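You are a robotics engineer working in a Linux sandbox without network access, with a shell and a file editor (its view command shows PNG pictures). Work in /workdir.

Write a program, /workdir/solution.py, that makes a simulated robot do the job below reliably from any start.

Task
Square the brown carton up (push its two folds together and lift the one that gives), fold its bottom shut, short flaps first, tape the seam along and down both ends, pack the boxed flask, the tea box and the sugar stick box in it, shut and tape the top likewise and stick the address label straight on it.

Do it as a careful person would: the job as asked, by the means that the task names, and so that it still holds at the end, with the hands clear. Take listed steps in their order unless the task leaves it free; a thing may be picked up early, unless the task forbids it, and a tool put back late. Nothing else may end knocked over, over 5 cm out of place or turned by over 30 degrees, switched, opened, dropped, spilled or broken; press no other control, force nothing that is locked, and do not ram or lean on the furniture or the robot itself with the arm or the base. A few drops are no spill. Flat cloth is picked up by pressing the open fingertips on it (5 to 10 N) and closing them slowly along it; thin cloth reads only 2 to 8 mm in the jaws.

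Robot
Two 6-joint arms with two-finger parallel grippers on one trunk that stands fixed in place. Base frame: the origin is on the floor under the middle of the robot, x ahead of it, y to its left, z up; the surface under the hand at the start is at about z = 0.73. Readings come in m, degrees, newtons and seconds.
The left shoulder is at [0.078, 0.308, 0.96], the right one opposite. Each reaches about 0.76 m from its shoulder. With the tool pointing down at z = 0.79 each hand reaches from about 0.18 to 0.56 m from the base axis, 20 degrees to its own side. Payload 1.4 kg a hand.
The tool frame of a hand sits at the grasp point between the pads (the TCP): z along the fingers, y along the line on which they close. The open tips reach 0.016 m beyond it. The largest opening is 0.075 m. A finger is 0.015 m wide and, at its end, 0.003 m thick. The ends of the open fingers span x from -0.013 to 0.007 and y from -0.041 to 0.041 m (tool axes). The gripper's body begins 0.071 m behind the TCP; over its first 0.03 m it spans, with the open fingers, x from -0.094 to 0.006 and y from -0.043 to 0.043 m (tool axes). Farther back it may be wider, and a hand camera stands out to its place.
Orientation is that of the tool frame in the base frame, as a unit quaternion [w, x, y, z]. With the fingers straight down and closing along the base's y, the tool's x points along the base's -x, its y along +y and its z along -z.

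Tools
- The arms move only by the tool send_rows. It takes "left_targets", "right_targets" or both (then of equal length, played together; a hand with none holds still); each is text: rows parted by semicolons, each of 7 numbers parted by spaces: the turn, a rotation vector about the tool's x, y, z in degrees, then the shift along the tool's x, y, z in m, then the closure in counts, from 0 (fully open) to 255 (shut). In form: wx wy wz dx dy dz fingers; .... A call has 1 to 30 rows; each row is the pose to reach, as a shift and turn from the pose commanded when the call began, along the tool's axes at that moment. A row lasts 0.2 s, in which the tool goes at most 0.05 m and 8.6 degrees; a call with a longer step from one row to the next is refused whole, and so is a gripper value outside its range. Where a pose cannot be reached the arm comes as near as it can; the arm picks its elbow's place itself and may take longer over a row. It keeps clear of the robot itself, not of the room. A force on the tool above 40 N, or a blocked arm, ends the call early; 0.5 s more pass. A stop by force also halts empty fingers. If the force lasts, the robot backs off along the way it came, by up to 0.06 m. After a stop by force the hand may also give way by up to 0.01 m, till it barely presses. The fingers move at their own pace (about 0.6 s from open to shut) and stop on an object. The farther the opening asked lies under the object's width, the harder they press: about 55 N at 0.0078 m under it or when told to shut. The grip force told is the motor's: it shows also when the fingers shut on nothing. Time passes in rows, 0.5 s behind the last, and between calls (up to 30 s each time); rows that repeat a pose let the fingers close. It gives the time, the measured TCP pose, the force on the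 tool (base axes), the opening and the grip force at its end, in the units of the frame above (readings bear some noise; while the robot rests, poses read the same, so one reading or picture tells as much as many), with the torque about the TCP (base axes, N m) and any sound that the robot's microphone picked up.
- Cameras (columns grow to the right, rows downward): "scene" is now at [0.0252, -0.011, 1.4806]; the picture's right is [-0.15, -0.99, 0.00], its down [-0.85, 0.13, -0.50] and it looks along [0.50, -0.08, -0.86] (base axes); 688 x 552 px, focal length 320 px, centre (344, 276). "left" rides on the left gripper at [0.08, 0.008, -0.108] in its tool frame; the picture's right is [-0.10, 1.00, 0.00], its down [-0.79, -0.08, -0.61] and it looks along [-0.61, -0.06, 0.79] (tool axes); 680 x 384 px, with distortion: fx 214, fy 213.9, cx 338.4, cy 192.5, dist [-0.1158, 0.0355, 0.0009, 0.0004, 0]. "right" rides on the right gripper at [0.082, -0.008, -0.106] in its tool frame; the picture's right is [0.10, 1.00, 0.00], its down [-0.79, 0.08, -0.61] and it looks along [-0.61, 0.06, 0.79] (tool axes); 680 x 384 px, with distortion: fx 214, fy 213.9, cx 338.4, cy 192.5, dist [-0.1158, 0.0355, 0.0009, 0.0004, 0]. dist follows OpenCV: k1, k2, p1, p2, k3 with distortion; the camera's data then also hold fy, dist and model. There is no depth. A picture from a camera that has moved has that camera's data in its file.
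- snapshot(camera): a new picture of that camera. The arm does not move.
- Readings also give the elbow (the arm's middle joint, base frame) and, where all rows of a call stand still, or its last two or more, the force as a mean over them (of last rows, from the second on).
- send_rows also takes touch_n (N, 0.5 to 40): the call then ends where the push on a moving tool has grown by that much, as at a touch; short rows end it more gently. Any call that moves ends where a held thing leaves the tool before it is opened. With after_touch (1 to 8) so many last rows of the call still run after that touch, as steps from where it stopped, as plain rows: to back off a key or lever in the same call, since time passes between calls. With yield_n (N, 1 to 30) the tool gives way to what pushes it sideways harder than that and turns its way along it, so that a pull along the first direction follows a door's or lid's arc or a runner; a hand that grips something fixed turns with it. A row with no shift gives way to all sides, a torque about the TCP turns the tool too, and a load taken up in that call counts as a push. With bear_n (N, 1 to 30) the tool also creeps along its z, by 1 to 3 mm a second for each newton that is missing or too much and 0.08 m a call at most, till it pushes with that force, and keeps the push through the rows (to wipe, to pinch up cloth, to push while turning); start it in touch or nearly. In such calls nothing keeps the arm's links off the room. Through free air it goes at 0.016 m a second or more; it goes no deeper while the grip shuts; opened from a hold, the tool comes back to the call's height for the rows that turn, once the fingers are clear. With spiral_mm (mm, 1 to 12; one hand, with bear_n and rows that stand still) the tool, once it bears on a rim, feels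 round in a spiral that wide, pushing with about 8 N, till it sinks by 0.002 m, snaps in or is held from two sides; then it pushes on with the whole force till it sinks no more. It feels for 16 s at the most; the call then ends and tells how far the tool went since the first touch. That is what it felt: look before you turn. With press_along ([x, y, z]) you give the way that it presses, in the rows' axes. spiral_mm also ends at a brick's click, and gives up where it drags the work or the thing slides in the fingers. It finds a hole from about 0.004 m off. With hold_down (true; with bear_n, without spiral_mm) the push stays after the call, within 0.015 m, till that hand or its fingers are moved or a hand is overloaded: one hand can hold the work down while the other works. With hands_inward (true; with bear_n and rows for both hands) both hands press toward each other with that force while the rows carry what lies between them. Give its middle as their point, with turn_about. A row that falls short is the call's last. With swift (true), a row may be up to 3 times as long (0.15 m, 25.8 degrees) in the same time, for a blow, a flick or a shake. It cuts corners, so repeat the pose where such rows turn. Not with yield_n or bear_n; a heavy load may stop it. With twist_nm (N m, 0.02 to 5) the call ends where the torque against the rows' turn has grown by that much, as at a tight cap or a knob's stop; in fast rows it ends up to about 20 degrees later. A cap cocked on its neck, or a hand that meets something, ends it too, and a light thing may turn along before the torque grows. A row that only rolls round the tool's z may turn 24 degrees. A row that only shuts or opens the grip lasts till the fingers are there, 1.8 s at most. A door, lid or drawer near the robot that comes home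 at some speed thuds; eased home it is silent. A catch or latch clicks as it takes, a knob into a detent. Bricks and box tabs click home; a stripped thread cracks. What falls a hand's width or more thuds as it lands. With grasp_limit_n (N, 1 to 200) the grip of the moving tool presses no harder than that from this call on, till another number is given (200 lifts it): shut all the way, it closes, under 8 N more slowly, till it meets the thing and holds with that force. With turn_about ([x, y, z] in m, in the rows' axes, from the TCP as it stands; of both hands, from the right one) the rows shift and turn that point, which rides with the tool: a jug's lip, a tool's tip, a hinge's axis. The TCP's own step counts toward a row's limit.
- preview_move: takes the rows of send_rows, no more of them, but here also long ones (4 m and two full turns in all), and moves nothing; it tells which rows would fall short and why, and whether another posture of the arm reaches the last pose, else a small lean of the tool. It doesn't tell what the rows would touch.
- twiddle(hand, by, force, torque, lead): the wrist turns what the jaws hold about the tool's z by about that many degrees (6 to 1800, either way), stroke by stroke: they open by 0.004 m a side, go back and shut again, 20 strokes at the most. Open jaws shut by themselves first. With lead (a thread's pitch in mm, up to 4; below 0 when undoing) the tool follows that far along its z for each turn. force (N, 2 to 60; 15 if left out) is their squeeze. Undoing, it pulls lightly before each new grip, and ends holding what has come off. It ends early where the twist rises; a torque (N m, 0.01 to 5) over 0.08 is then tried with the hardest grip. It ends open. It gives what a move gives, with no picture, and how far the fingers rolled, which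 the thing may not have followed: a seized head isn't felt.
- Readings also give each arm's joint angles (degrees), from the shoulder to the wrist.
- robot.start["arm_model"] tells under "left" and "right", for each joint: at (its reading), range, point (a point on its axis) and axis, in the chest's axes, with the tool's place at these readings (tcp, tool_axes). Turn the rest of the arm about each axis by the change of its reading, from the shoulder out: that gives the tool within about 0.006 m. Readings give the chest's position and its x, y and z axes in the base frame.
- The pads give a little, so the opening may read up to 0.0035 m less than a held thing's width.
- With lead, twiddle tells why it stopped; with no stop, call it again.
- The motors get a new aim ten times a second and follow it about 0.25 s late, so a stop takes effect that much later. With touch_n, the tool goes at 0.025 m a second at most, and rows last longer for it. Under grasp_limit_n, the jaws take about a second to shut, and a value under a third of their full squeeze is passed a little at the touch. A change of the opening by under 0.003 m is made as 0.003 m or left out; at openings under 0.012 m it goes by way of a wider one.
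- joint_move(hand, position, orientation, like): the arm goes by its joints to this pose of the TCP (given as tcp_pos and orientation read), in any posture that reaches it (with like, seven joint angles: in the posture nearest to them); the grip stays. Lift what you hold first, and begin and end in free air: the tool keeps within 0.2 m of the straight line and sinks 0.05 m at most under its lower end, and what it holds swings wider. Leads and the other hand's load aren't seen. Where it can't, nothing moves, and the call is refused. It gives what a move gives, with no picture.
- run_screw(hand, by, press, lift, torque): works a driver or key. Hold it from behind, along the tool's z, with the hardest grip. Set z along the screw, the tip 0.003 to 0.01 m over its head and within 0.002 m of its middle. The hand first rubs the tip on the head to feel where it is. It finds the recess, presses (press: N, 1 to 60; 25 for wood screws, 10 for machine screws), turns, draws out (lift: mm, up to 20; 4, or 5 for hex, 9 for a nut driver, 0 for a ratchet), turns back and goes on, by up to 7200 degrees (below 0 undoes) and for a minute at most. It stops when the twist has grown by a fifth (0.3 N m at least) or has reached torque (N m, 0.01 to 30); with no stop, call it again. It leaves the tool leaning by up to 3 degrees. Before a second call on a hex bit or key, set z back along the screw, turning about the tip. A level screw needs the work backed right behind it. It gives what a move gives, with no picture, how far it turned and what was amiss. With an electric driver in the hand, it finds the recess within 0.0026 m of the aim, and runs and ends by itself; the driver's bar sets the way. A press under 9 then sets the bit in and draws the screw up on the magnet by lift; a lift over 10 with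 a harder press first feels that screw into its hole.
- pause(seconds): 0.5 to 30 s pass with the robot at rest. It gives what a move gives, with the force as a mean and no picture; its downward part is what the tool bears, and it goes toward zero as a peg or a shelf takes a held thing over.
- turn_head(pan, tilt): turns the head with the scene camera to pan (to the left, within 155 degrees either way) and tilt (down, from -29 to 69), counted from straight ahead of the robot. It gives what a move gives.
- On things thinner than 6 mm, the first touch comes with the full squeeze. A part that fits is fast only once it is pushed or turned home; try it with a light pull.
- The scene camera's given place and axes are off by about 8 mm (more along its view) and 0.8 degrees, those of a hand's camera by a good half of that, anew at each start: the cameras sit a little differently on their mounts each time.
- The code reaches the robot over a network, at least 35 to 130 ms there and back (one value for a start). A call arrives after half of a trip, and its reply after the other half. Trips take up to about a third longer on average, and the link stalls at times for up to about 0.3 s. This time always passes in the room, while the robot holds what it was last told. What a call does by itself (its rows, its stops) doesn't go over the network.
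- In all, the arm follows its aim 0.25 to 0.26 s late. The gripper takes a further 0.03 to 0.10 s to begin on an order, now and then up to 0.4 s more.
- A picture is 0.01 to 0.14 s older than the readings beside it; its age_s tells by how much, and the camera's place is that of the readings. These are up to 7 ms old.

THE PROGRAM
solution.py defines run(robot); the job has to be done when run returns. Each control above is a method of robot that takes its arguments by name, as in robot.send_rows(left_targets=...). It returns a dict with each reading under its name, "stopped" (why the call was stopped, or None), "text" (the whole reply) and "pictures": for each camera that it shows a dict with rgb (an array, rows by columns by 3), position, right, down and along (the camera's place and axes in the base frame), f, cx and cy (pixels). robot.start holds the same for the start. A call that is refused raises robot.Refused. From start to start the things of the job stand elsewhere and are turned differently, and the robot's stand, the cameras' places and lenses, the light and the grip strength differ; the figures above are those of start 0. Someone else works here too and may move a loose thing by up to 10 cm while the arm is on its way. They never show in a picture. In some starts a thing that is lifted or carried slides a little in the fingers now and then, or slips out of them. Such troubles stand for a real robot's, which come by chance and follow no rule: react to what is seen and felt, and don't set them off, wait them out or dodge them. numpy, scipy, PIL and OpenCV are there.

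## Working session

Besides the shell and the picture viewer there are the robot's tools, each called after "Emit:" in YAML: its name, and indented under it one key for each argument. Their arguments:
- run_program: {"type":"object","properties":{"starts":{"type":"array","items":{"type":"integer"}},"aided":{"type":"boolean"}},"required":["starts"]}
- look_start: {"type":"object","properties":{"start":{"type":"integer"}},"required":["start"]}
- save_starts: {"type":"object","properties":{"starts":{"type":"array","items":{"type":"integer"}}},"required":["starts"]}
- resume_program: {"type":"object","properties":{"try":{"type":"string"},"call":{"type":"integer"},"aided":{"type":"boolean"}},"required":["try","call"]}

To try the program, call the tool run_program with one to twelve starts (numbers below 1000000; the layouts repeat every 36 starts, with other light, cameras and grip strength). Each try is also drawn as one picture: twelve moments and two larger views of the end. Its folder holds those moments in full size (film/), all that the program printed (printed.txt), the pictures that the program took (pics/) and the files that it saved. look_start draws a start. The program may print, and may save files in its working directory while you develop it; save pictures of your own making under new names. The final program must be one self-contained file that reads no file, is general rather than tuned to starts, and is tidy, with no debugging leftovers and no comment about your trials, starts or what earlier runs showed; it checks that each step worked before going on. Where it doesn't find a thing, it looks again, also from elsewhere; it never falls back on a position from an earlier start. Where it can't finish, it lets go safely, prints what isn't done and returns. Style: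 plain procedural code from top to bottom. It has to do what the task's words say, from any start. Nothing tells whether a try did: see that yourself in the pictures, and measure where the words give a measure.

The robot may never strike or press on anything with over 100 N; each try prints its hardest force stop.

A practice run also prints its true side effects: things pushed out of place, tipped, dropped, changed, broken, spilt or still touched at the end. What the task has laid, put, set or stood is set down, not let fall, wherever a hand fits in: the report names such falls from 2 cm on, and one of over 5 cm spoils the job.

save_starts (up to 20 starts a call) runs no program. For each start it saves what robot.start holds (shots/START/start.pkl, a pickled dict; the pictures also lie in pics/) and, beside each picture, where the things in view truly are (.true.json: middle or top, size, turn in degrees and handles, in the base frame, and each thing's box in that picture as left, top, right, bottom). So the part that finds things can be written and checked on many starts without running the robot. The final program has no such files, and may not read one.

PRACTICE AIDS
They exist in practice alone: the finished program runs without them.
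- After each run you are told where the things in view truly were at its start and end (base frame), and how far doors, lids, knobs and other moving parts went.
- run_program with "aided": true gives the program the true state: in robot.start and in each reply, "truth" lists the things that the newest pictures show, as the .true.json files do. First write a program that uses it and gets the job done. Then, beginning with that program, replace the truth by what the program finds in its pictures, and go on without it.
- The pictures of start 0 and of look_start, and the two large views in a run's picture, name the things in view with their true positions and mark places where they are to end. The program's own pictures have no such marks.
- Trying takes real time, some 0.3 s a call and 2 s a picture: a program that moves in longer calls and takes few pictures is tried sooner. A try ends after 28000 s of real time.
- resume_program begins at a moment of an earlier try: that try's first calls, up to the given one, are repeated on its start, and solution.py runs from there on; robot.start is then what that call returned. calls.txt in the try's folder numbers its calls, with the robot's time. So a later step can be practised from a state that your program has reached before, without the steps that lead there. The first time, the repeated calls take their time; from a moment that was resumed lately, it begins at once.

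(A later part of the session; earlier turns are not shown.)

```bash
cd /workdir/dev; cat kin.py motion2.py base.py dbg2.py
```

```text
import numpy as np
from scipy.spatial.transform import Rotation as Rot
np.set_printoptions(precision=4, suppress=True, linewidth=160)

SIDE = {"left": 1.0, "right": -1.0}
LIMITS = np.array([[-148, 173], [-88, 118], [2, 175], [-88, 88], [2, 178], [-118, 118]], float)
X, Y, Z = np.eye(3)


def unit(v):
    v = np.asarray(v, float)
    return v / np.linalg.norm(v)


def turn(axis, degrees):
    return Rot.from_rotvec(np.multiply.outer(np.radians(degrees), unit(axis))).as_matrix()


def frame(z, x=None, y=None):
    z = unit(z)
    if x is None:
        x = np.cross(y, z)
    x = unit(x - z * (np.asarray(x) @ z))
    return np.column_stack([x, np.cross(z, x), z])


def quat_matrix(q):
    return Rot.from_quat([q[1], q[2], q[3], q[0]]).as_matrix()


def matrix_quat(m):
    x, y, z, w = Rot.from_matrix(m).as_quat()
    return [float(w), float(x), float(y), float(z)]


def fk(hand, q):
    """points: shoulder, elbow, wrist pitch, wrist centre, tcp; and the tool axes"""
    s, q = -SIDE[hand], np.transpose(q)
    r1 = turn(Z, s * q[0])
    p1 = np.array([0.06, 0.3 * SIDE[hand], 0.96]) + r1 @ [0.02, 0, 0]
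    r2 = r1 @ turn(Y, q[1])
    p2 = p1 + r2 @ [0, 0, 0.264]
    r3 = r2 @ turn(Y, q[2] - 90)
    p3 = p2 + r3 @ [0.245, 0, 0.06]
    r4 = r3 @ turn(Y, q[3] - 90)
    p4 = p3 + r4 @ [0, 0, -0.074]
    r6 = r4 @ turn(X, -s * (q[4] - 90)) @ turn(Z, -s * q[5])
    return [p1, p2, p3, p4, p4 + r6 @ [-0.044, 0, -0.1663]], r6 @ np.diag([-1.0, 1, -1])


def ik(hand, p, R):
    """joint angles (elbow up) and margin to the limits in degrees; negative when out of reach"""
    s = -SIDE[hand]
    w = p - R @ [0.044, 0, 0.1663] - np.array([0.06, 0.3 * SIDE[hand], 0.96])
    yaw = np.degrees(np.arctan2(w[1], w[0]))
    r1 = turn(Z, yaw)
    local = r1.T @ R @ np.diag([-1.0, 1, -1])
    z = -local[:, 2]
    pitch = np.arctan2(-z[2], z[0])
    if pitch < -np.pi / 2:
        pitch += 2 * np.pi
    side = np.degrees(np.arcsin(np.clip(z[1], -1, 1)))
    a = np.hypot(w[0], w[1]) - 0.02 - 0.074 * np.cos(pitch)
    b = w[2] + 0.074 * np.sin(pitch)
    d, l1, l2 = np.hypot(a, b), 0.264, np.hypot(0.245, 0.06)
    c = np.clip((l1 * l1 + d * d - l2 * l2) / (2 * l1 * d), -1, 1)
    e = np.clip((d * d - l1 * l1 - l2 * l2) / (2 * l1 * l2), -1, 1)
    q2 = 90 - np.degrees(np.arctan2(b, a) + np.arccos(c))
    q3 = np.degrees(np.arccos(e) + np.arctan2(0.06, 0.245))
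    q4 = np.degrees(pitch) - q2 - q3 + 90
    rest = (turn(Y, np.degrees(pitch) - 90) @ turn(X, side)).T @ local
    q = np.array([s * yaw, q2, q3, q4, 90 - s * side, -s * np.degrees(np.arctan2(rest[1, 0], rest[0, 0]))])
    margin = min((q - LIMITS[:, 0]).min(), (LIMITS[:, 1] - q).min(), (l1 + l2 - d) * 1000)
    return q, margin


STIFFNESS = np.array([80.0, 80, 80, 10, 10, 10])


def jacobian(hand, q):
    (p1, p2, p3, p4, tcp), R = fk(hand, q)
    s = -SIDE[hand]
    across = turn(Z, s * q[0]) @ Y
    ahead = turn(Z, s * q[0]) @ turn(Y, q[1] + q[2] + q[3] - 180) @ X
    joints = [(np.array([0.06, 0.3 * SIDE[hand], 0.96]), s * Z), (p1, across), (p2, across), (p3, across),
              (p4, -s * ahead), (p4, s * R[:, 2])]
    return np.array([np.r_[np.cross(a, tcp - p), a] for p, a in joints]).T


def leaning(hand, p, R, push, at=None, load=None, twist=0.0):
    """The pose to command so that the soft arm stands at (p, R) while it exerts `push` at the point `at`
    and carries `load` = (weight, point)."""
    q = ik(hand, p, R)[0]
    wrench = np.r_[push, twist + (np.cross(at - p, push) if at is not None else np.zeros(3))]
    if load:
        wrench = wrench + np.r_[load[0] * Z, np.cross(load[1] - p, load[0] * Z)]
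    points, axes = fk(hand, q + np.degrees(jacobian(hand, q).T @ wrench / STIFFNESS))
    return points[-1], axes


def sagged(hand, p, R, wrench, trim):
    """The pose to command so that the soft arm stands at (p, R) while it exerts `wrench` at the TCP."""
    if not wrench.any() and not trim.any():
        return p, R
    q = ik(hand, p, R)[0]
    points, axes = fk(hand, q + trim + np.degrees(jacobian(hand, q).T @ wrench / STIFFNESS))
    return points[-1], axes

STATE = {}
LOG = []
HANDS = ("left", "right")
TRIM = np.array([4.0, 4, 4, 10, 10, 6])


class Trouble(Exception):
    pass


class Slipped(Trouble):
    pass


def tool(yaw, pitch, roll=0.0):
    return turn(Z, yaw) @ turn(Y, pitch - 90) @ np.diag([-1.0, 1, -1]) @ turn(Z, roll)


def begin(robot):
    STATE.update(robot=robot, last=robot.start, aim={}, way={}, trim={})
    for hand in HANDS:
        STATE["aim"][hand] = pose(hand)
        STATE["way"][hand] = way(*pose(hand), opening(hand) if opening(hand) > 0.004 else 0)
        STATE["trim"][hand] = np.zeros(6)


def way(p, R, width=None, push=(0, 0, 0), at=None, twist=(0, 0, 0)):
    """A pose of the TCP, the opening, and what the hand exerts there: `push` at the point `at`, and `twist`."""
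    p, push = np.array(p, float), np.array(push, float)
    return p, R, width, np.r_[push, twist + np.cross(np.zeros(3) if at is None else at - p, push)]


def pose(hand):
    last = STATE["last"]
    return np.array(last[hand + "_tcp_pos"]), quat_matrix(last[hand + "_orientation"])


def force(hand):
    return np.array(STATE["last"][hand + "_wrist_force"])


def opening(hand):
    return STATE["last"][hand + "_opening"]


def counts(width):
    return int(round(np.clip(255 * (1 - width / 0.075), 0, 255)))


def rotvec(m):
    return np.degrees(Rot.from_matrix(m).as_rotvec())


def jump(hand, p, R, *rest):
    STATE["last"] = STATE["robot"].joint_move(hand=hand, position=[float(v) for v in p], orientation=matrix_quat(R))
    STATE["aim"][hand] = (np.array(p, float), R)
    STATE["way"][hand] = way(p, R, STATE["way"][hand][2])
    STATE["trim"][hand] = np.zeros(6)


def trim(hand, gain=1.0):
    """Aim further by what the joints lag behind the wanted pose."""
    lag = ik(hand, *STATE["way"][hand][:2])[0] - ik(hand, *pose(hand))[0]
    STATE["trim"][hand] = np.clip(STATE["trim"][hand] + gain * lag, -TRIM, TRIM)


def untrim(*hands):
    for hand in hands:
        STATE["trim"][hand] = np.zeros(6)


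def follow(paths, speed=0.2, spin=40.0, **options):
    """paths: for each hand a list of ways; the lists are played together."""
    rows = {hand: [] for hand in paths}
    now = {hand: STATE["way"][hand] for hand in paths}
    aim = {hand: STATE["aim"][hand] for hand in paths}
    for k in range(max(len(path) for path in paths.values())):
        goal, n = {}, 1
        for hand, path in paths.items():
            p, R, width, wrench = path[min(k, len(path) - 1)]
            goal[hand] = (p, R, now[hand][2] if width is None else width, wrench)
            if ik(hand, p, R)[1] < 0:
                print("REACH way", hand, k, p, ik(hand, p, R))
            end = sagged(hand, p, R, wrench, STATE["trim"][hand])
            far = np.linalg.norm(end[0] - aim[hand][0]) / (0.2 * speed)
            wide = np.linalg.norm(rotvec(aim[hand][1].T @ end[1])) / (0.2 * spin)
            n = max(n, int(np.ceil(max(far, wide) - 1e-6)))
        for hand in paths:
            (p0, R0), (p, R, width, wrench) = aim[hand], goal[hand]
            p1, R1 = aim[hand] = sagged(hand, p, R, wrench, STATE["trim"][hand])
            w = Rot.from_matrix(R0.T @ R1).as_rotvec()
            for i in range(1, n + 1):
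                rows[hand].append((p0 + (p1 - p0) * i / n, R0 @ Rot.from_rotvec(w * i / n).as_matrix(), counts(width)))
        now = goal
    total = len(rows[next(iter(rows))])
    for hand in rows:
        worst = min((ik(hand, p, R)[1], i) for i, (p, R, _) in enumerate(rows[hand]))
        if worst[0] < 0:
            print("REACH", hand, worst, total, rows[hand][worst[1]][0], ik(hand, *rows[hand][worst[1]][:2])[0])
    size = int(np.ceil(total / np.ceil(total / 30)))
    for first in range(0, total, size):
        texts = {}
        for hand in rows:
            p0, R0 = STATE["aim"][hand]
            texts[hand + "_targets"] = "; ".join(
                "%.3f %.3f %.3f %.5f %.5f %.5f %d" % (*rotvec(R0.T @ R), *(R0.T @ (p - p0)), grip)
                for p, R, grip in rows[hand][first:first + size])
        reply = STATE["last"] = STATE["robot"].send_rows(**texts, **options)
        for hand in rows:
            STATE["aim"][hand], STATE["way"][hand] = rows[hand][first:first + size][-1][:2], now[hand]
        if reply["stopped"]:
            for hand in HANDS:
                STATE["aim"][hand], STATE["way"][hand] = pose(hand), way(*pose(hand), STATE["way"][hand][2])
        LOG.append(({k: v for k, v in reply.items() if k not in ("pictures", "truth", "text")}, dict(STATE["aim"])))
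        if reply["stopped"]:
            print("STOP", reply["stopped"])
            if "held thing left" in reply["stopped"] and len(HELD["left"]) + len(HELD["right"]):
                raise Slipped()
            return reply["stopped"]
    return None


def move(hand, *path, **options):
    return follow({hand: list(path)}, **options)


def set_grip(hand, width, **options):
    p, R, _, wrench = STATE["way"][hand]
    return move(hand, (p, R, width, wrench), **options)


HAND_BALLS = np.array([[-0.003, 0, 0.006, 0.011], [-0.01, 0, -0.018, 0.02], [-0.02, 0, -0.042, 0.03], [-0.058, 0, -0.052, 0.028],
                       [-0.015, 0.025, -0.08, 0.026], [-0.015, -0.025, -0.08, 0.026], [-0.072, 0.025, -0.08, 0.026], [-0.072, -0.025, -0.08, 0.026],
                       [-0.044, 0, -0.12, 0.038], [-0.044, 0, -0.165, 0.04], [0.08, 0, -0.108, 0.022], [0.035, 0, -0.11, 0.015]])
WORLD = {"plate": (np.array([0.03, 0, 0.86]), np.eye(3), np.array([0.11, 0.42, 0.035])), "mast": (np.array([0, 0, 1.2]), np.eye(3), np.array([0.07, 0.07, 0.35]))}
HELD = {"left": np.zeros((0, 4)), "right": np.zeros((0, 4))}


def body(hand, q):
    """Middles and radii of balls that cover the forearm, the hand and what it holds."""
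    (shoulder, elbow, wrist, centre, tcp), R = fk(hand, q)
    ahead = np.cross(centre - wrist, turn(Z, -SIDE[hand] * np.transpose(q)[0]) @ Y)
    spread = np.array([0, STATE["way"][hand][2] / 2, 0, 0])
    balls = np.vstack([HAND_BALLS[:3] + spread, HAND_BALLS[:3] - spread, HAND_BALLS[3:], HELD[hand]])
    arm = np.concatenate([np.linspace(elbow, wrist, 6, axis=-2), np.linspace(centre, centre + 0.6 * ahead, 2, axis=-2)], axis=-2)
    middles = np.concatenate([arm, tcp[..., None, :] + balls[:, :3] @ np.swapaxes(R, -1, -2)], axis=-2)
    return middles, np.r_[np.full(8, 0.042), balls[:, 3]]


def clearance(hand, q):
    middles, radii = body(hand, q)
    other = "left" if hand == "right" else "right"
    others, sizes = body(other, ik(other, *pose(other))[0])
    gaps = [middles[..., 2] - 0.73, (np.linalg.norm(middles[..., None, :] - others, axis=-1) - sizes).min(-1) - 0.01]
    for centre, axes, half in WORLD.values():
        d = np.abs((middles - centre) @ axes) - half
        gaps.append(np.linalg.norm(np.maximum(d, 0), axis=-1) + np.minimum(d.max(-1), 0))
    return (np.min(gaps, axis=0) - radii).min(-1)


def route(hand, start, end):
    """Joint angles to pass so that the arm keeps clear of all that is known."""
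    ends = np.array([start, end])
    tight = clearance(hand, ends)

    def free(a, b):
        q = np.linspace(a, b, int(np.abs(b - a).max() / 2.5) + 2)
        need = np.minimum((tight + 0.001 * np.abs(q[:, None] - ends).max(-1)).min(-1), 0.03) - 0.003
        return (clearance(hand, q) >= need).all()

    chance = np.random.default_rng(0)
    trees = [[[start]], [[end]]]
    for k in range(2000):
        ours, theirs = trees[k % 2], trees[1 - k % 2]
        target = np.clip(ends[k % 2] + chance.normal(size=6) * chance.uniform(10, 50), LIMITS[:, 0] + [8, 8, 25, 8, 8, 8], LIMITS[:, 1] - 8)
        path = min(ours, key=lambda path: np.linalg.norm(path[-1] - target))
        if k > 0:
            step = path[-1] + (target - path[-1]) * min(1, 30 / np.linalg.norm(target - path[-1]))
            if not free(path[-1], step):
                continue
            path = path + [step]
            ours.append(path)
        rest = min(theirs, key=lambda rest: np.linalg.norm(rest[-1] - path[-1]))
        if free(path[-1], rest[-1]):
            path = rest + path[::-1] if k % 2 else path + rest[::-1]
            short = [start]
            while len(path) > 1:
                path = path[next(i for i in range(len(path) - 1, 0, -1) if i == 1 or free(path[0], path[i])):]
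                short.append(path[0])
            return short[1:]
    print("REACH no route", hand, tight)
    raise Trouble("the %s arm finds no free way" % hand)


def travel(hand, goal, **options):
    now = STATE["way"][hand]
    q = [ik(hand, *now[:2])[0]]
    for via in route(hand, q[0], ik(hand, *goal[:2])[0]):
        q += list(np.linspace(q[-1], via, int(np.abs(via - q[-1]).max() * 2) + 2)[1:])
    points, axes = fk(hand, np.array(q))
    steps = np.maximum(np.linalg.norm(np.diff(points[-1], axis=0), axis=1) / 0.036, Rot.from_matrix(np.swapaxes(axes[:-1], 1, 2) @ axes[1:]).magnitude() / 0.125)
    rows = np.flatnonzero(np.diff(np.floor(np.cumsum(steps)))) + 1
    untrim(hand)
    return move(hand, *[(points[-1][i], axes[i], now[2], now[3]) for i in rows], goal, speed=0.23, spin=42, **options)


def obstacle(name, centre, yaw, length, width, height):
    WORLD[name] = (np.array([centre[0], centre[1], 0.73]), turn(Z, yaw), np.array([length / 2, width / 2, height]))


def heading(degrees):
    return np.array([np.cos(np.radians(degrees)), np.sin(np.radians(degrees)), 0.0])


def cos(degrees):
    return np.cos(np.radians(degrees))


def sin(degrees):
    return np.sin(np.radians(degrees))


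def box_frame():
    """standing carton from the truth: middle, yaw of the long walls' normal"""
    truth(show=False); truth(show=False)
    c = TRUTH["brown carton"]
    return np.array(c["centre"]) + 0.087 * heading(c["yaw"] + 90), c["yaw"] + 90


def at_box(hand, box, s, n, h, toe, lean, spin=0, width=0.0, finger=0, push=(0, 0, 0), x=0.003, twist=0.0):
    """fingertip at s toward the hand's own end, n toward the far wall, h over the rim; finger: +1 or -1 on the tool's y"""
    c, yaw, rim = box
    side = SIDE[hand]
    axes = np.column_stack([side * heading(yaw + 90), heading(yaw), Z])
    R = turn(heading(yaw + 90), -lean) @ turn(heading(yaw), -side * toe) @ tool(yaw + spin, 90)
    tip = np.array([*c[:2], rim]) + axes @ [s, n, h]
    spot = np.array([x, finger * (width / 2 + 0.002), 0.016])
    return way(tip - R @ spot, R, width, axes @ push, tip, -twist * heading(yaw + 90))
MOCK = globals().get("MOCK", False)

def rep(tag, hands=HANDS):
    s = "%s t=%.1f" % (tag, STATE["last"]["time_s"])
    for h in hands:
        p, R = pose(h); pa, Ra = STATE["way"][h][:2]
        s += " | %s p=%s e=%s r=%s F=%s o=%.4f" % (h[0], p.round(3).tolist(), ((p - pa) * 1000).round().astype(int).tolist(), rotvec(R @ Ra.T).round(1).tolist(), force(h).round().astype(int).tolist(), opening(h))
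    print(s.replace(", ", ","), STATE["last"].get("heard", ""))


TRUTH = {}
SHOTS = []


def truth(camera="scene", show=True):
    r = STATE["robot"].snapshot(camera=camera)
    seen = {t["name"].replace("brown carton ", ""): t for t in r.get("truth", [])}
    TRUTH.update(seen)
    SHOTS.append((camera, {k: v for k, v in STATE["last"].items() if k not in ("pictures", "truth", "text")}, seen))
    if show:
        s = "  ".join("%s=%d" % ("".join(w[0] for w in n.split()[:2]) if "back" not in n else "k" + n.split()[1][0], t["now"]) for n, t in sorted(seen.items()) if "now" in t)
        c = seen.get("brown carton")
        s = " ".join(w for w in s.split() if not w.endswith("=0") and w[:2] not in ("kw", "rw")) if "lw" in s else s
        print("   T:", s, (c["centre"], c["yaw"], c["tilt"]) if c else "")
    return r["pictures"][camera]


def run(robot):
    begin(robot)
    for t in robot.start.get("truth", []):
        TRUTH[t["name"].replace("brown carton ", "")] = t
    try:
        main(robot)
    finally:
        dump()


def park():
    for hand in HANDS:
        s = SIDE[hand]
        jump(hand, [0.2, 0.58 * s, 1.02], tool(60 * s, 75))


def dump():
    import pickle
    pickle.dump((LOG, SHOTS), open("log.pkl", "wb"))


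def offset(hand):
    """joint lag: commanded minus measured"""
    return ik(hand, *STATE["aim"][hand])[0] - ik(hand, *pose(hand))[0]


def with_lag(hand, p, R, lag):
    points, axes = fk(hand, ik(hand, p, R)[0] + lag)
    return points[-1], axes



def world():
    for name in ("boxed flask", "tea box", "sugar stick box", "label feeder", "red tape gun"):
        if name in TRUTH:
            t = TRUTH[name]
            obstacle(name, t["centre"], t["yaw"], *t["size"])
```

```bash
cd /workdir/dev; for f in hold.py hold2.py gun2.py flip.py pack.py close.py tape.py label.py; do echo "#### $f"; cat $f; done
```

```text
#### hold.py


TOE = {1: 68, -1: 62}


def rolled(box, side, phi, width=0.0, down=4, twist=0.45, out=0.0, rise=0.0):
    r = 0.062
    return at_box("left", box, 0.09 + out, side * (0.085 - r * sin(phi) + 0.002 * cos(phi)), r * cos(phi) + 0.002 * sin(phi) + rise, TOE[side],
                  side * phi, -90, width, push=(0, 0, -down), twist=side * twist)


def press(box, n, h, f, width=0.0):
    return at_box("right", box, 0.01, n, h, 32, np.interp(h, [0.02, 0.1], [0, 12]), -90, width, push=(0, 0, -f), x=-0.013)


def straddle(box, h, f=0.0, out=0.0, brace=0.0):
    return at_box("left", box, 0.095 + out, 0, h, 45, 0, -90, 0.044, push=(-brace, 0, -f), x=0.007)


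def assume(hand, w):
    STATE["way"][hand] = w; STATE["aim"][hand] = sagged(hand, w[0], w[1], w[3], np.zeros(6))


#### hold2.py


def across(box, s, h, f=0.0):
    """right hand's long edge laid across the seam"""
    c, yaw, rim = box
    R = tool(yaw, 46)
    seam = np.array([*c[:2], rim + 0.004 + h]) + s * heading(yaw + 90)
    return way(seam + 0.035 * heading(yaw) - R @ [-0.013, 0, 0.016], R, 0.0, -f * Z, seam)


def steady(box, h, f=0.0, brace=0.0):
    c, yaw, rim = box
    R = tool(yaw - 125, 55)
    tip = np.array([*c[:2], rim + 0.004 + h]) - 0.015 * heading(yaw + 90) + 0.03 * heading(yaw)
    return way(tip - R @ [-0.013, 0, 0.016], R, 0.0, -f * Z + brace * heading(yaw + 90), tip)


def hand_over2(box):
    jump("right", *across(box, -0.02, 0.09))
    move("right", across(box, -0.02, 0.03), speed=0.08, grasp_limit_n=200); trim("right")
    follow({"right": [across(box, -0.02, 0.02), across(box, -0.02, 0.016, 8)], "left": [rolled(box, -1, 77), rolled(box, -1, 77, 0, 1, 0.1)]}, speed=0.06); rep("both"); truth()
    move("left", rolled(box, -1, 77, 0.014, 0, 0, 0, 0.005), rolled(box, -1, 77, 0.014, 0, 0, 0, 0.005), rolled(box, -1, 77, 0.014, 0, 0, 0.07, 0.01), speed=0.08); truth()
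    move("right", across(box, -0.02, 0.0, 13), speed=0.06); rep("flat", ["right"]); truth()
    c, yaw = box_frame(); box = (c, yaw, box[2])
    move("left", straddle(box, 0.05, 0, 0.06), straddle(box, 0.04), straddle(box, 0.012), speed=0.1)
    follow({"left": [straddle(box, 0.004), straddle(box, 0.004, 15)], "right": [across(box, -0.02, 0, 13), across(box, -0.02, 0, 0)]}, speed=0.05)
    untrim("right")
    move("right", across(box, -0.02, 0.05), across(box, -0.12, 0.12), speed=0.1); rep("held"); truth()
    return box
#### gun2.py


ROLLER = np.array([0.1415, -0.0505, 0.0])
GRASP = np.array([-0.052, -0.018, -0.003])
BALANCE = np.array([0.02, 0.0, 0.0])
HOLD = frame([sin(15), 0, -cos(15)], x=X)


def with_gun(G, point, spot, hold=HOLD, width=0.0, push=(0, 0, 0), weight=3.8):
    """The way of the right hand that puts the gun's `spot` at `point`, with the gun's axes G."""
    origin = np.asarray(point) - G @ spot
    p = origin + G @ GRASP
    push = np.asarray(push, float)
    return way(p, G @ hold, width, push + weight * Z, p, np.cross(point - p, push) + np.cross(origin + G @ BALANCE - p, weight * Z))


def upright(t, alpha):
    u = -cos(alpha) * Z - sin(alpha) * t
    w = np.cross(Z, t)
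    return np.column_stack([u, np.cross(w, u), w])


def shift_gun(start, yaw, goal, goal_yaw):
    hold = tool(0, 65)
    def at(point, a, rise=0.0, width=0.0, weight=0.0):
        return with_gun(turn(Z, a), np.array([*point[:2], 0.756 + rise]), GRASP, hold, width, weight=weight)
    jump("right", *at(start, yaw, 0.09))
    move("right", at(start, yaw, 0.06, 0.06), at(start, yaw, 0, 0.06), speed=0.1)
    move("right", at(start, yaw), grasp_limit_n=200); rep("grip", ["right"])
    move("right", at(start, yaw, 0.015, weight=3.8), at(goal, goal_yaw, 0.015, weight=3.8), at(goal, goal_yaw, 0.002, weight=2), speed=0.1, spin=30)
    move("right", at(goal, goal_yaw), at(goal, goal_yaw, 0, 0.06), at(goal, goal_yaw, 0, 0.06), at(goal, goal_yaw, 0.09, 0.06), speed=0.1)


def take_gun(point, yaw):
    def at(rise=0.0, width=0.0, weight=0.0):
        return with_gun(turn(Z, yaw), np.array([*point[:2], 0.756 + rise]), GRASP, HOLD, width, weight=weight)
    jump("right", *at(0.09))
    move("right", at(0.06, 0.06), at(0, 0.06), speed=0.1)
    move("right", at(), grasp_limit_n=200); rep("grip", ["right"])
    move("right", at(0.01, weight=3.8), at(0.1, weight=3.8), speed=0.1)


def gun_truth():
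    truth(show=False); truth(show=False)
    g = TRUTH["red tape gun"]
    print(g["centre"], g["yaw"], g["tilt"])
    return np.array(g["centre"]) + turn(Z, g["yaw"]) @ GRASP, g["yaw"]


def taping(box, s, h, alpha, push=(0, 0)):
    c, yaw, rim = box
    t = heading(yaw + 90)
    return with_gun(upright(t, alpha), np.array([*c[:2], rim + 0.004 + h]) + s * t, ROLLER, push=push[0] * t + push[1] * Z)
#### flip.py


def lay_gun(point, yaw):
    def at(rise=0.0, width=0.0, weight=0.0):
        return with_gun(turn(Z, yaw), np.array([*point[:2], 0.756 + rise]), GRASP, HOLD, width, weight=weight)
    travel("right", at(0.13, weight=3.8))
    move("right", at(0.03, weight=3.8), speed=0.15)
    move("right", at(0.0, weight=3.8), at(-0.004), speed=0.05); rep("laid", ["right"])
    move("right", at(0, 0.05), at(0, 0.05), at(0, 0.05), at(0.09, 0.05), speed=0.1)


def tumble(c, yaw, goal, goal_yaw, toe=42, f=5):
    """Takes the near end of the bottom-up carton between the outer fingers and lifts it till the carton stands on its far end."""
    start = c[:2] - 0.1 * heading(yaw)[:2]
    def at(hand, k, gap, rise=0.0, f=0.0, back=0.0):
        side = SIDE[hand]
        part = min(k / 70, 1)
        a = yaw + (goal_yaw - yaw) * part
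        t = side * heading(a + 90)
        R = turn(Z, a) @ turn(Y, np.interp(k, [0, 90], [22 if side > 0 else 44, 84 if side > 0 else 76]) - 90) @ turn(X, -side * toe) @ np.diag([-1.0, 1, -1])
        tip = np.array([*(start + (goal[:2] - start) * part), 0.73 + 0.2235 * sin(k) + 0.128 * cos(k) + rise]) + (0.0885 + gap) * t - back * heading(a)
        return way(tip - R @ [-0.003, side * 0.0375, 0.016], R, 0.075, -f * t + 0.4 * Z * (k > 0), tip)
    for hand in HANDS:
        jump(hand, *at(hand, 0, 0.07, 0.07, 0, 0.01))
    follow({h: [at(h, 0, 0.04, 0, 0, 0.01), at(h, 0, 0.015)] for h in HANDS}, speed=0.12, grasp_limit_n=200)
    for hand in HANDS:
        trim(hand)
    follow({h: [at(h, 0, 0, 0, f)] for h in HANDS}, speed=0.06); rep("squeeze"); truth()
    follow({h: [at(h, k, 0, 0.005, f) for k in (10, 25, 45)] for h in HANDS}, speed=0.08, spin=30); rep("45"); truth()
    follow({h: [at(h, 60, 0, 0.012, f), at(h, 90, 0, 0.04, f)] for h in HANDS}, speed=0.08, spin=30); rep("up"); truth()
    follow({h: [at(h, 90, 0, -0.008, f)] for h in HANDS}, speed=0.06, spin=30); rep("down"); truth()
    untrim(*HANDS)
    follow({h: [at(h, 90, 0), at(h, 90, 0.02), at(h, 90, 0.05, 0.03)] for h in HANDS}, speed=0.1); truth()


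def stand(start, yaw, goal, goal_yaw, high, first=22, last=70):
    """Pinches the upper near flap of the lying carton and stands it up; start: middle of the walls."""
    far = 0.189 if high < 0.2 else 0.104
    foot0 = np.array([*start[:2], 0.73]) + (far - 0.052) * heading(yaw)
    foot1 = np.array([*goal[:2], 0.73]) - (high + 0.002) / 2 * heading(goal_yaw)
    def at(k, pitch, flap, part, rise=0.0, back=0.0, width=0.0):
        a = yaw + (goal_yaw - yaw) * part
        hinge = far * (sin(k) * Z - cos(k) * X) + high * (cos(k) * Z + sin(k) * X)
        p = foot0 + (foot1 - foot0) * part + rise * Z + turn(Z, a) @ (hinge + (0.07 + back) * (sin(flap) * Z - cos(flap) * X))
        return way(p, turn(Z, a) @ turn(Y, pitch) @ tool(20, 0, -90), width, 0.5 * Z * (k > 0))
    travel("right", at(0, first, 0, 0, 0.0, 0.06))
    move("right", at(0, first, 0, 0, 0, 0.05, 0.06), at(0, first, 0, 0, 0, 0, 0.06), speed=0.1)
    move("right", at(0, first, 0, 0), grasp_limit_n=15); rep("pinch", ["right"])
    move("right", at(22, 22, 22, 0, 0.004), at(40, 40, 40, 0.4, 0.012), at(55, 55, 55, 0.8, 0.012), at(last - 2, last - 2, last - 2, 1, 0.008), speed=0.12, spin=30); truth()
    move("right", *[at(k, last, last, 1, -0.002) for k in (last, 78)], speed=0.06, spin=25); truth()
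    move("right", at(78, last, 72, 1, 0, 0, 0.02), at(78, last, 72, 1, 0, 0, 0.02), at(84, last - 2, 84, 1, 0, 0, 0.03), at(90, last - 4, 92, 1, 0, 0, 0.04), at(90, last - 4, 86, 1, 0, 0, 0.075),
         at(90, 56, 88, 1, 0, 0.05, 0.075), speed=0.06); truth()
#### pack.py


SIZES = {"boxed flask": (0.17, 0.054, 0.054), "tea box": (0.115, 0.052, 0.042), "sugar stick box": (0.11, 0.045, 0.035)}
WEIGHT = {"boxed flask": 2.5, "tea box": 0.7, "sugar stick box": 1.0}


def holding(name, centre, G, pitch, ahead, width=0.0, weight=0.0, push=(0, 0, 0)):
    """The way of a hand that holds a box with its middle at `centre` and axes G."""
    p = centre + G @ [ahead, 0, SIZES[name][2] / 2 - 0.007]
    return way(p, G @ tool(0, pitch), width, weight * Z + push, centre)


def take_box(hand, name, centre, yaw, pitch, ahead):
    length, width, height = SIZES[name]
    def at(rise, *rest):
        return holding(name, np.array([*centre[:2], 0.73 + height / 2 + rise]), turn(Z, yaw), pitch, ahead, *rest)
    set_grip(hand, 0.075)
    travel(hand, at(0.06, 0.075))
    move(hand, at(0.035, 0.075), speed=0.1); trim(hand)
    move(hand, at(0, 0.075), speed=0.08)
    move(hand, at(0), grasp_limit_n=14); rep("grip " + name, [hand])
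    WORLD.pop(name)
    move(hand, at(0.01, 0, WEIGHT[name]), at(0.07, 0, WEIGHT[name]), speed=0.1); rep("lifted", [hand])
    p, R = at(0)[:2]
    points = np.array([*centre[:2], 0.73 + height / 2]) + np.outer(np.linspace(-0.5, 0.5, 4) * (length - width), heading(yaw))
    HELD[hand] = np.c_[(points - p) @ R, np.full(4, 0.7 * width)]


def pack_box(name, c, yaw, pitch, ahead, s, n0, n1, tilt):
    length, width, height = SIZES[name]
    def at(n, rise, lean=tilt, opening=0.0, weight=WEIGHT[name], along=s):
        low = width / 2 * sin(abs(lean)) + height / 2 * cos(lean)
        centre = np.array([*c[:2], 0.7375 + low + rise]) + along * heading(yaw - 90) + n * heading(yaw)
        return holding(name, centre, turn(Z, yaw - 90) @ turn(X, lean) @ turn(Y, -np.interp(rise, [0.1, 0.22], [0, 8])), pitch, ahead, opening, weight)
    travel("left", at(0, 0.22, 0, along=0.01))
    move("left", at(0, 0.2, 0, along=0.01), speed=0.06); trim("left"); rep("over", ["left"]); truth(); truth("left")
    move("left", at(0, 0.13, 0, along=0.015), at(n0 / 2, 0.09, tilt / 2), at(n0, 0.06), speed=0.08); rep("in", ["left"]); truth()
    move("left", at(n0, 0.008), at(n1, 0.005), speed=0.05); rep("aside", ["left"]); truth()
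    move("left", at(n1 - 0.003 * np.sign(tilt), -0.004, weight=0), speed=0.04); rep("down", ["left"]); truth("left")
    n = n1 - 0.003 * np.sign(tilt)
    HELD["left"] = np.zeros((0, 4))
    move("left", *[at(n, 0, opening=width + 0.006, weight=0)] * 3, at(n - 0.04 * np.tan(np.radians(tilt)), 0.04, opening=width + 0.006, weight=0), speed=0.05); truth()
    move("left", at(0, 0.1, 0, 0.04, 0, 0.02), at(0, 0.22, 0, 0.04, 0, 0.01), speed=0.12); truth(); truth("left")
    print(TRUTH[name])


def upright_frame():
    truth(show=False); truth(show=False)
    c = TRUTH["brown carton"]
    yaw = (c["yaw"] + 90 + 60) % 180 - 60
    m = np.array(c["centre"])
    other = np.array(TRUTH["back wall"]["centre"])
    return m + 0.087 * np.sign((other - m) @ heading(yaw)) * heading(yaw), yaw
#### close.py


LEAN = 35
LAST = 72


def blend(box, goal, part):
    return box[0] + (goal[0] - box[0]) * part, box[1] + (goal[1] - box[1]) * part, box[2]


def both(*ways, **options):
    return follow({hand: [make(hand) for make in ways] for hand in HANDS}, **options)


def short_flaps(box, goal, deep):
    def pinch(box, h, width, pull=0.0):
        return lambda hand: at_box(hand, box, 0.1218, -0.01, h, 0, LEAN, 0, width, push=(pull, 0, 0))
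    def finger(out, h, push=(0, 0, 0)):
        return lambda hand: at_box(hand, goal, 0.1218 + out, -0.01, h - 0.0045, 0, LEAN, 0, 0.075, -SIDE[hand], push)
    def fold(phi, r, f):
        return finger(0.004 * cos(phi) - r * sin(phi), r * cos(phi) + 0.004 * sin(phi), (-f * cos(phi), 0, -f * sin(phi)))
    for hand in HANDS:
        travel(hand, pinch(box, 0.12, 0.06)(hand))
    both(pinch(box, 0.11, 0.06), pinch(box, 0.055, 0.06), speed=0.08)
    both(pinch(box, 0.055, 0), grasp_limit_n=15)
    both(*[pinch(blend(box, goal, part), 0.057, 0, 3) for part in (0.25, 0.5, 0.75, 1)], speed=0.07, spin=25); rep("pull"); truth()
    both(pinch(goal, 0.057, 0), pinch(goal, 0.057, 0.04), pinch(goal, 0.057, 0.04), pinch(goal, 0.105, 0.04), speed=0.08)
    both(finger(0.02, 0.11), finger(0.02, 0.068), speed=0.1)
    both(fold(0, 0.068, 3), fold(15, 0.068, 3), fold(30, 0.068, 3), fold(45, 0.068, 3.5), fold(60, 0.063, 4), fold(75, 0.056, 5), fold(90, 0.052, 5), speed=0.06); rep("90"); truth()
    both(fold(115, 0.054, 7), speed=0.05); rep("115"); truth()
    if deep:
        both(lambda hand: at_box(hand, goal, 0.118, -0.01, -0.026, 0, LEAN, 0, 0, push=(0, 0, -5)), grasp_limit_n=25); rep("pinch"); truth()
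    both(fold(90, 0.052, 2), fold(60, 0.06, 0), finger(-0.04, 0.12), speed=0.08); truth()


def long_flaps(box, goal_yaw):
    def edge(s, n, h, toe, lean, f=0):
        return at_box("right", box, s, n, h, toe, lean, -90, push=(0, 0, -f), x=-0.013)
    def press(h, f, n=0.022):
        return at_box("right", box, 0.01, n, h, 32, np.interp(h, [0.02, 0.1], [0, 12]), -90, push=(0, -0.2 * f, -f), x=-0.013)
    def roll(side, phi, *rest, **more):
        return rolled(box, side, phi, *rest, **more)
    travel("left", roll(1, 0, 0.06, 0, 0, 0.06, 0.03))
    travel("right", edge(-0.058, -0.02, 0.12, 38, 15))
    move("right", edge(-0.05, -0.03, 0.08, 42, 6), edge(-0.05, -0.036, 0.06, 46, 3), speed=0.08, grasp_limit_n=200); trim("right"); rep("above", ["right"])
    move("right", edge(-0.066, -0.036, 0.045, 48, 3), edge(-0.066, -0.036, 0.01, 40, 3, 3), edge(-0.058, -0.036, -0.016, 38, 3, 5), speed=0.05); rep("edge", ["right"]); truth()
    move("left", roll(1, 0, 0.06, 0, 0, 0.05, 0.01), roll(1, 0, 0.06, 0, 0), speed=0.06)
    move("left", roll(1, 0, 0, 0, 0), grasp_limit_n=50)
    move("left", *[roll(1, phi) for phi in (15, 30, 42, 52)], speed=0.05, spin=20); truth()
    untrim("right")
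    move("right", edge(-0.04, -0.036, 0.06, 38, 6), edge(0.01, -0.02, 0.11, 34, 12), speed=0.08)
    box = (box[0], goal_yaw, box[2])
    move("left", roll(1, 55), roll(1, 64), roll(1, LAST), speed=0.05, spin=20); rep("last", ["left"]); truth()
    move("right", press(0.1, 0), press(0.04, 0), speed=0.1)
    follow({"right": [press(0.022, 0), press(0.016, 7)], "left": [roll(1, LAST), roll(1, LAST, 0, 1, 0.1)]}, speed=0.05); rep("taken"); truth()
    move("left", roll(1, LAST, 0.014, 0, 0), roll(1, LAST, 0.014, 0, 0), roll(1, LAST, 0.014, 0, 0, 0.06), speed=0.08)
    move("right", press(0.006, 8), speed=0.05); rep("flat", ["right"]); truth()
    if not MOCK: box = (*upright_frame(), box[2]); print(box)
    move("left", roll(1, 0, 0.06, 0, 0, 0.06, 0.02), roll(-1, 0, 0.06, 0, 0, 0.06, 0.01), roll(-1, 0, 0.06, 0, 0, -0.005), speed=0.1)
    move("left", roll(-1, 0, 0, 0, 0, -0.005), grasp_limit_n=50)
    move("left", *[roll(-1, phi, down=2 if phi < 50 else 4, out=-0.005) for phi in (15, 30, 45, 55, 64, LAST)], speed=0.05, spin=20); rep("last", ["left"]); truth()
    move("right", press(0.03, 2), at_box("right", box, 0.1, 0, 0.13, 20, 25, -90, 0.075), speed=0.08); rep("held"); truth()
    return box


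def hand_over(box):
    travel("right", across(box, -0.02, 0.09))
    move("right", across(box, -0.02, 0.03), speed=0.08, grasp_limit_n=200); trim("right")
    follow({"right": [across(box, -0.02, 0.02), across(box, -0.02, 0.016, 8)], "left": [rolled(box, -1, LAST), rolled(box, -1, LAST, 0, 1, 0.1)]}, speed=0.06); rep("both"); truth()
    move("left", rolled(box, -1, LAST, 0.014, 0, 0, 0, 0.005), rolled(box, -1, LAST, 0.014, 0, 0, 0, 0.005), rolled(box, -1, LAST, 0.014, 0, 0, 0.065, 0.025), speed=0.08)
    move("right", across(box, -0.02, 0.0, 13), speed=0.06); rep("flat", ["right"]); truth()
    if not MOCK: box = (*upright_frame(), box[2]); print(box)
    move("left", straddle(box, 0.05, 0, 0.06), straddle(box, 0.04), straddle(box, 0.012), speed=0.1)
    follow({"left": [straddle(box, 0.004), straddle(box, 0.004, 15)], "right": [across(box, -0.02, 0, 13), across(box, -0.02, 0, 0)]}, speed=0.05)
    untrim("right")
    move("right", across(box, -0.02, 0.05), across(box, -0.12, 0.12), speed=0.1); rep("held"); truth()
    return box
#### tape.py


GUN_BALLS = np.array([[0.033, 0.0075, 0, 0.06], [0.1, -0.035, 0, 0.036], [0.135, -0.045, 0, 0.03], [-0.09, -0.018, 0, 0.02], [-0.135, -0.018, 0, 0.02]])


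def take_gun(point, yaw):
    def at(rise=0.0, width=0.0, weight=0.0):
        return with_gun(turn(Z, yaw), np.array([*point[:2], 0.756 + rise]), GRASP, HOLD, width, weight=weight)
    set_grip("right", 0.06)
    travel("right", at(0.06, 0.06))
    move("right", at(0.045, 0.06), speed=0.1); trim("right")
    move("right", at(0, 0.06), speed=0.1)
    move("right", at(), grasp_limit_n=200); rep("grip", ["right"])
    WORLD.pop("red tape gun", None)
    HELD["right"] = np.c_[(GUN_BALLS[:, :3] - GRASP) @ HOLD, GUN_BALLS[:, 3]]
    move("right", at(0.01, weight=3.8), at(0.09, weight=3.8), speed=0.1)


def tape(box):
    c, yaw, rim = box
    bias = 0.0
    def roller():
        p, R = pose("right")
        r = p + R @ HOLD.T @ (ROLLER - GRASP) - [*c[:2], rim + 0.004]
        return np.array([r @ heading(yaw + 90), r @ heading(yaw), r[2]])
    def roll(*stops, speed=0.05, tag=""):
        nonlocal bias
        move("right", *[taping((c + bias * heading(yaw), yaw, rim), *stop) for stop in stops], speed=speed)
        bias = np.clip(bias - 0.6 * roller()[1], -0.015, 0.015)
        print(tag, roller().round(3), force("right").round(), STATE["last"].get("heard", ""))
    move("right", taping(box, -0.155, -0.06, 0), speed=0.06); trim("right"); rep("before", ["right"])
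    move("left", straddle(box, 0.004, 16, 0, 2))
    roll((-0.1355, -0.06, 0), (-0.1355, -0.06, 0, (6, 0)), speed=0.04, tag="wall")
    wall, h = roller()[0], -0.005
    roll((wall, h, 3, (5, 1.5)), speed=0.04, tag="up")
    while h < 0.04 and roller()[0] < wall + 0.014:
        h += 0.005
        roll((wall, h, 6, (4, 1.5)), tag="step")
    s, _, top = roller()
    roll((s + 0.004, top, 8, (3, 0)), (s + 0.006, top, 8, (2, -7)), speed=0.06, tag="landed")
    roll((-0.07, 0.012, 8, (1.5, -7)), tag="in"); truth()
    roll((-0.108, 0.012, 8, (0, -6)), tag="back")
    roll((-0.06, 0.012, 8, (1, -6)), tag="along")
    roll((-0.02, 0.012, 10, (1, -7)), tag="along")
    move("left", straddle(box, 0.004, 0), straddle(box, 0.04, 0, 0.02), at_box("left", box, 0.1, 0.14, 0.06, 45, 0, -90, 0), speed=0.1)
    for s, alpha in ((0.02, 20), (0.06, 32), (0.1, 42)):
        roll((s, 0.012, alpha, (1, -6)), speed=0.06, tag="along")
    move("left", steady(box, 0.05), steady(box, 0.01), speed=0.1)
    move("left", steady(box, 0, 15), speed=0.08); rep("steady", ["left"]); truth()
    s = 0.1
    while s < 0.17 and roller()[2] > -0.005:
        s += 0.01
        roll((s, 0.01, 45, (1, -5)), tag="edge")
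    roll((0.138, -0.025, 45), (0.1355, -0.025, 45, (-6, 0)), tag="wall")
    roll((0.1355, -0.008, 45, (-6, 0)), speed=0.04, tag="up")
    roll((0.1355, -0.06, 45, (-6, -1)), speed=0.04, tag="down"); truth()
    roll((0.1355, -0.06, 25, (-6, 0)), speed=0.04, tag="tilt")
    roll((0.14, -0.055, 30), (0.17, -0.03, 40), (0.17, 0.04, 40), speed=0.06, tag="away")
    untrim("right")
    move("left", steady(box, 0, 0), steady(box, 0.04), at_box("left", box, 0.1, 0.16, 0.06, 45, 0, -90, 0), speed=0.1)
#### label.py


def label_way(tip, yaw, pitch, width):
    R = tool(yaw, pitch, 90)
    return way(tip - R @ [-0.003, 0, 0.016], R, width)


def take_label(end, yaw):
    d = heading(yaw)
    set_grip("left", 0.04)
    travel("left", label_way(end - 0.04 * d, yaw, 23, 0.04))
    move("left", label_way(end - 0.02 * d, yaw, 23, 0.04), speed=0.08); trim("left")
    move("left", label_way(end + 0.015 * d, yaw, 23, 0.04), speed=0.05); rep("at", ["left"]); truth("left")
    move("left", label_way(end + 0.015 * d, yaw, 23, 0), grasp_limit_n=20); rep("grip", ["left"]); truth("left")
    for back, up, pitch in ((0.02, 0.005, 23), (0.05, 0.015, 23), (0.08, 0.04, 23), (0.11, 0.08, 21)):
        move("left", label_way(end + (0.015 - back) * d + up * Z, yaw, pitch, 0), speed=0.05); rep("pull", ["left"]); truth("left"); print(TRUTH["address label"])
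    truth()


def stick_label(box):
    c, yaw, rim = box
    def point(s, h):
        return np.array([*c[:2], rim + 0.004 + h]) + s * heading(yaw + 90) + 0.045 * heading(yaw)
    def left(s, h, pitch, width=0.0):
        return label_way(point(s, h), yaw - 90, pitch, width)
    def right(s, h, f=0.0, width=0.0):
        R = tool(yaw, 58)
        return way(point(s, h) - R @ [-0.013, 0, 0.016], R, width, -f * Z, point(s, h))
    set_grip("right", 0)
    travel("right", right(-0.13, 0.06))
    move("left", left(0.03, 0.065, 12), speed=0.06); trim("left")
    for a in ((0.03, 0.047, 12), (0.036, 0.03, 14), (0.04, 0.015, 20), (0.041, 0.006, 26)):
        move("left", left(*a), speed=0.04); rep("lay", ["left"]); truth("left", False); print(TRUTH["address label"])
    move("right", right(-0.03, 0.04), right(-0.03, 0.01), speed=0.1)
    move("right", right(-0.03, 0, 6), speed=0.05); rep("press", ["right"]); truth("left", False); print(TRUTH["address label"])
    move("left", left(0.041, 0.012, 28, 0.014), left(0.041, 0.012, 28, 0.014), speed=0.04); truth("left", False); print(TRUTH["address label"])
    move("left", left(0.08, 0.014, 28, 0.014), speed=0.04); rep("out", ["left"]); truth("left", False); print(TRUTH["address label"])
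    move("left", left(0.16, 0.06, 28, 0.014), speed=0.1); truth(show=False)
    move("right", right(-0.05, 0, 6), right(0.05, 0, 6), speed=0.04); rep("wiped", ["right"]); truth("left", False); print(TRUTH["address label"])
    move("right", right(0.05, 0.02), right(0, 0.02, 0, 0.05), right(0, 0, 8, 0.05), right(0.025, 0, 8, 0.05), right(-0.025, 0, 8, 0.05), right(-0.025, 0.04, 0, 0.05), speed=0.05)
```

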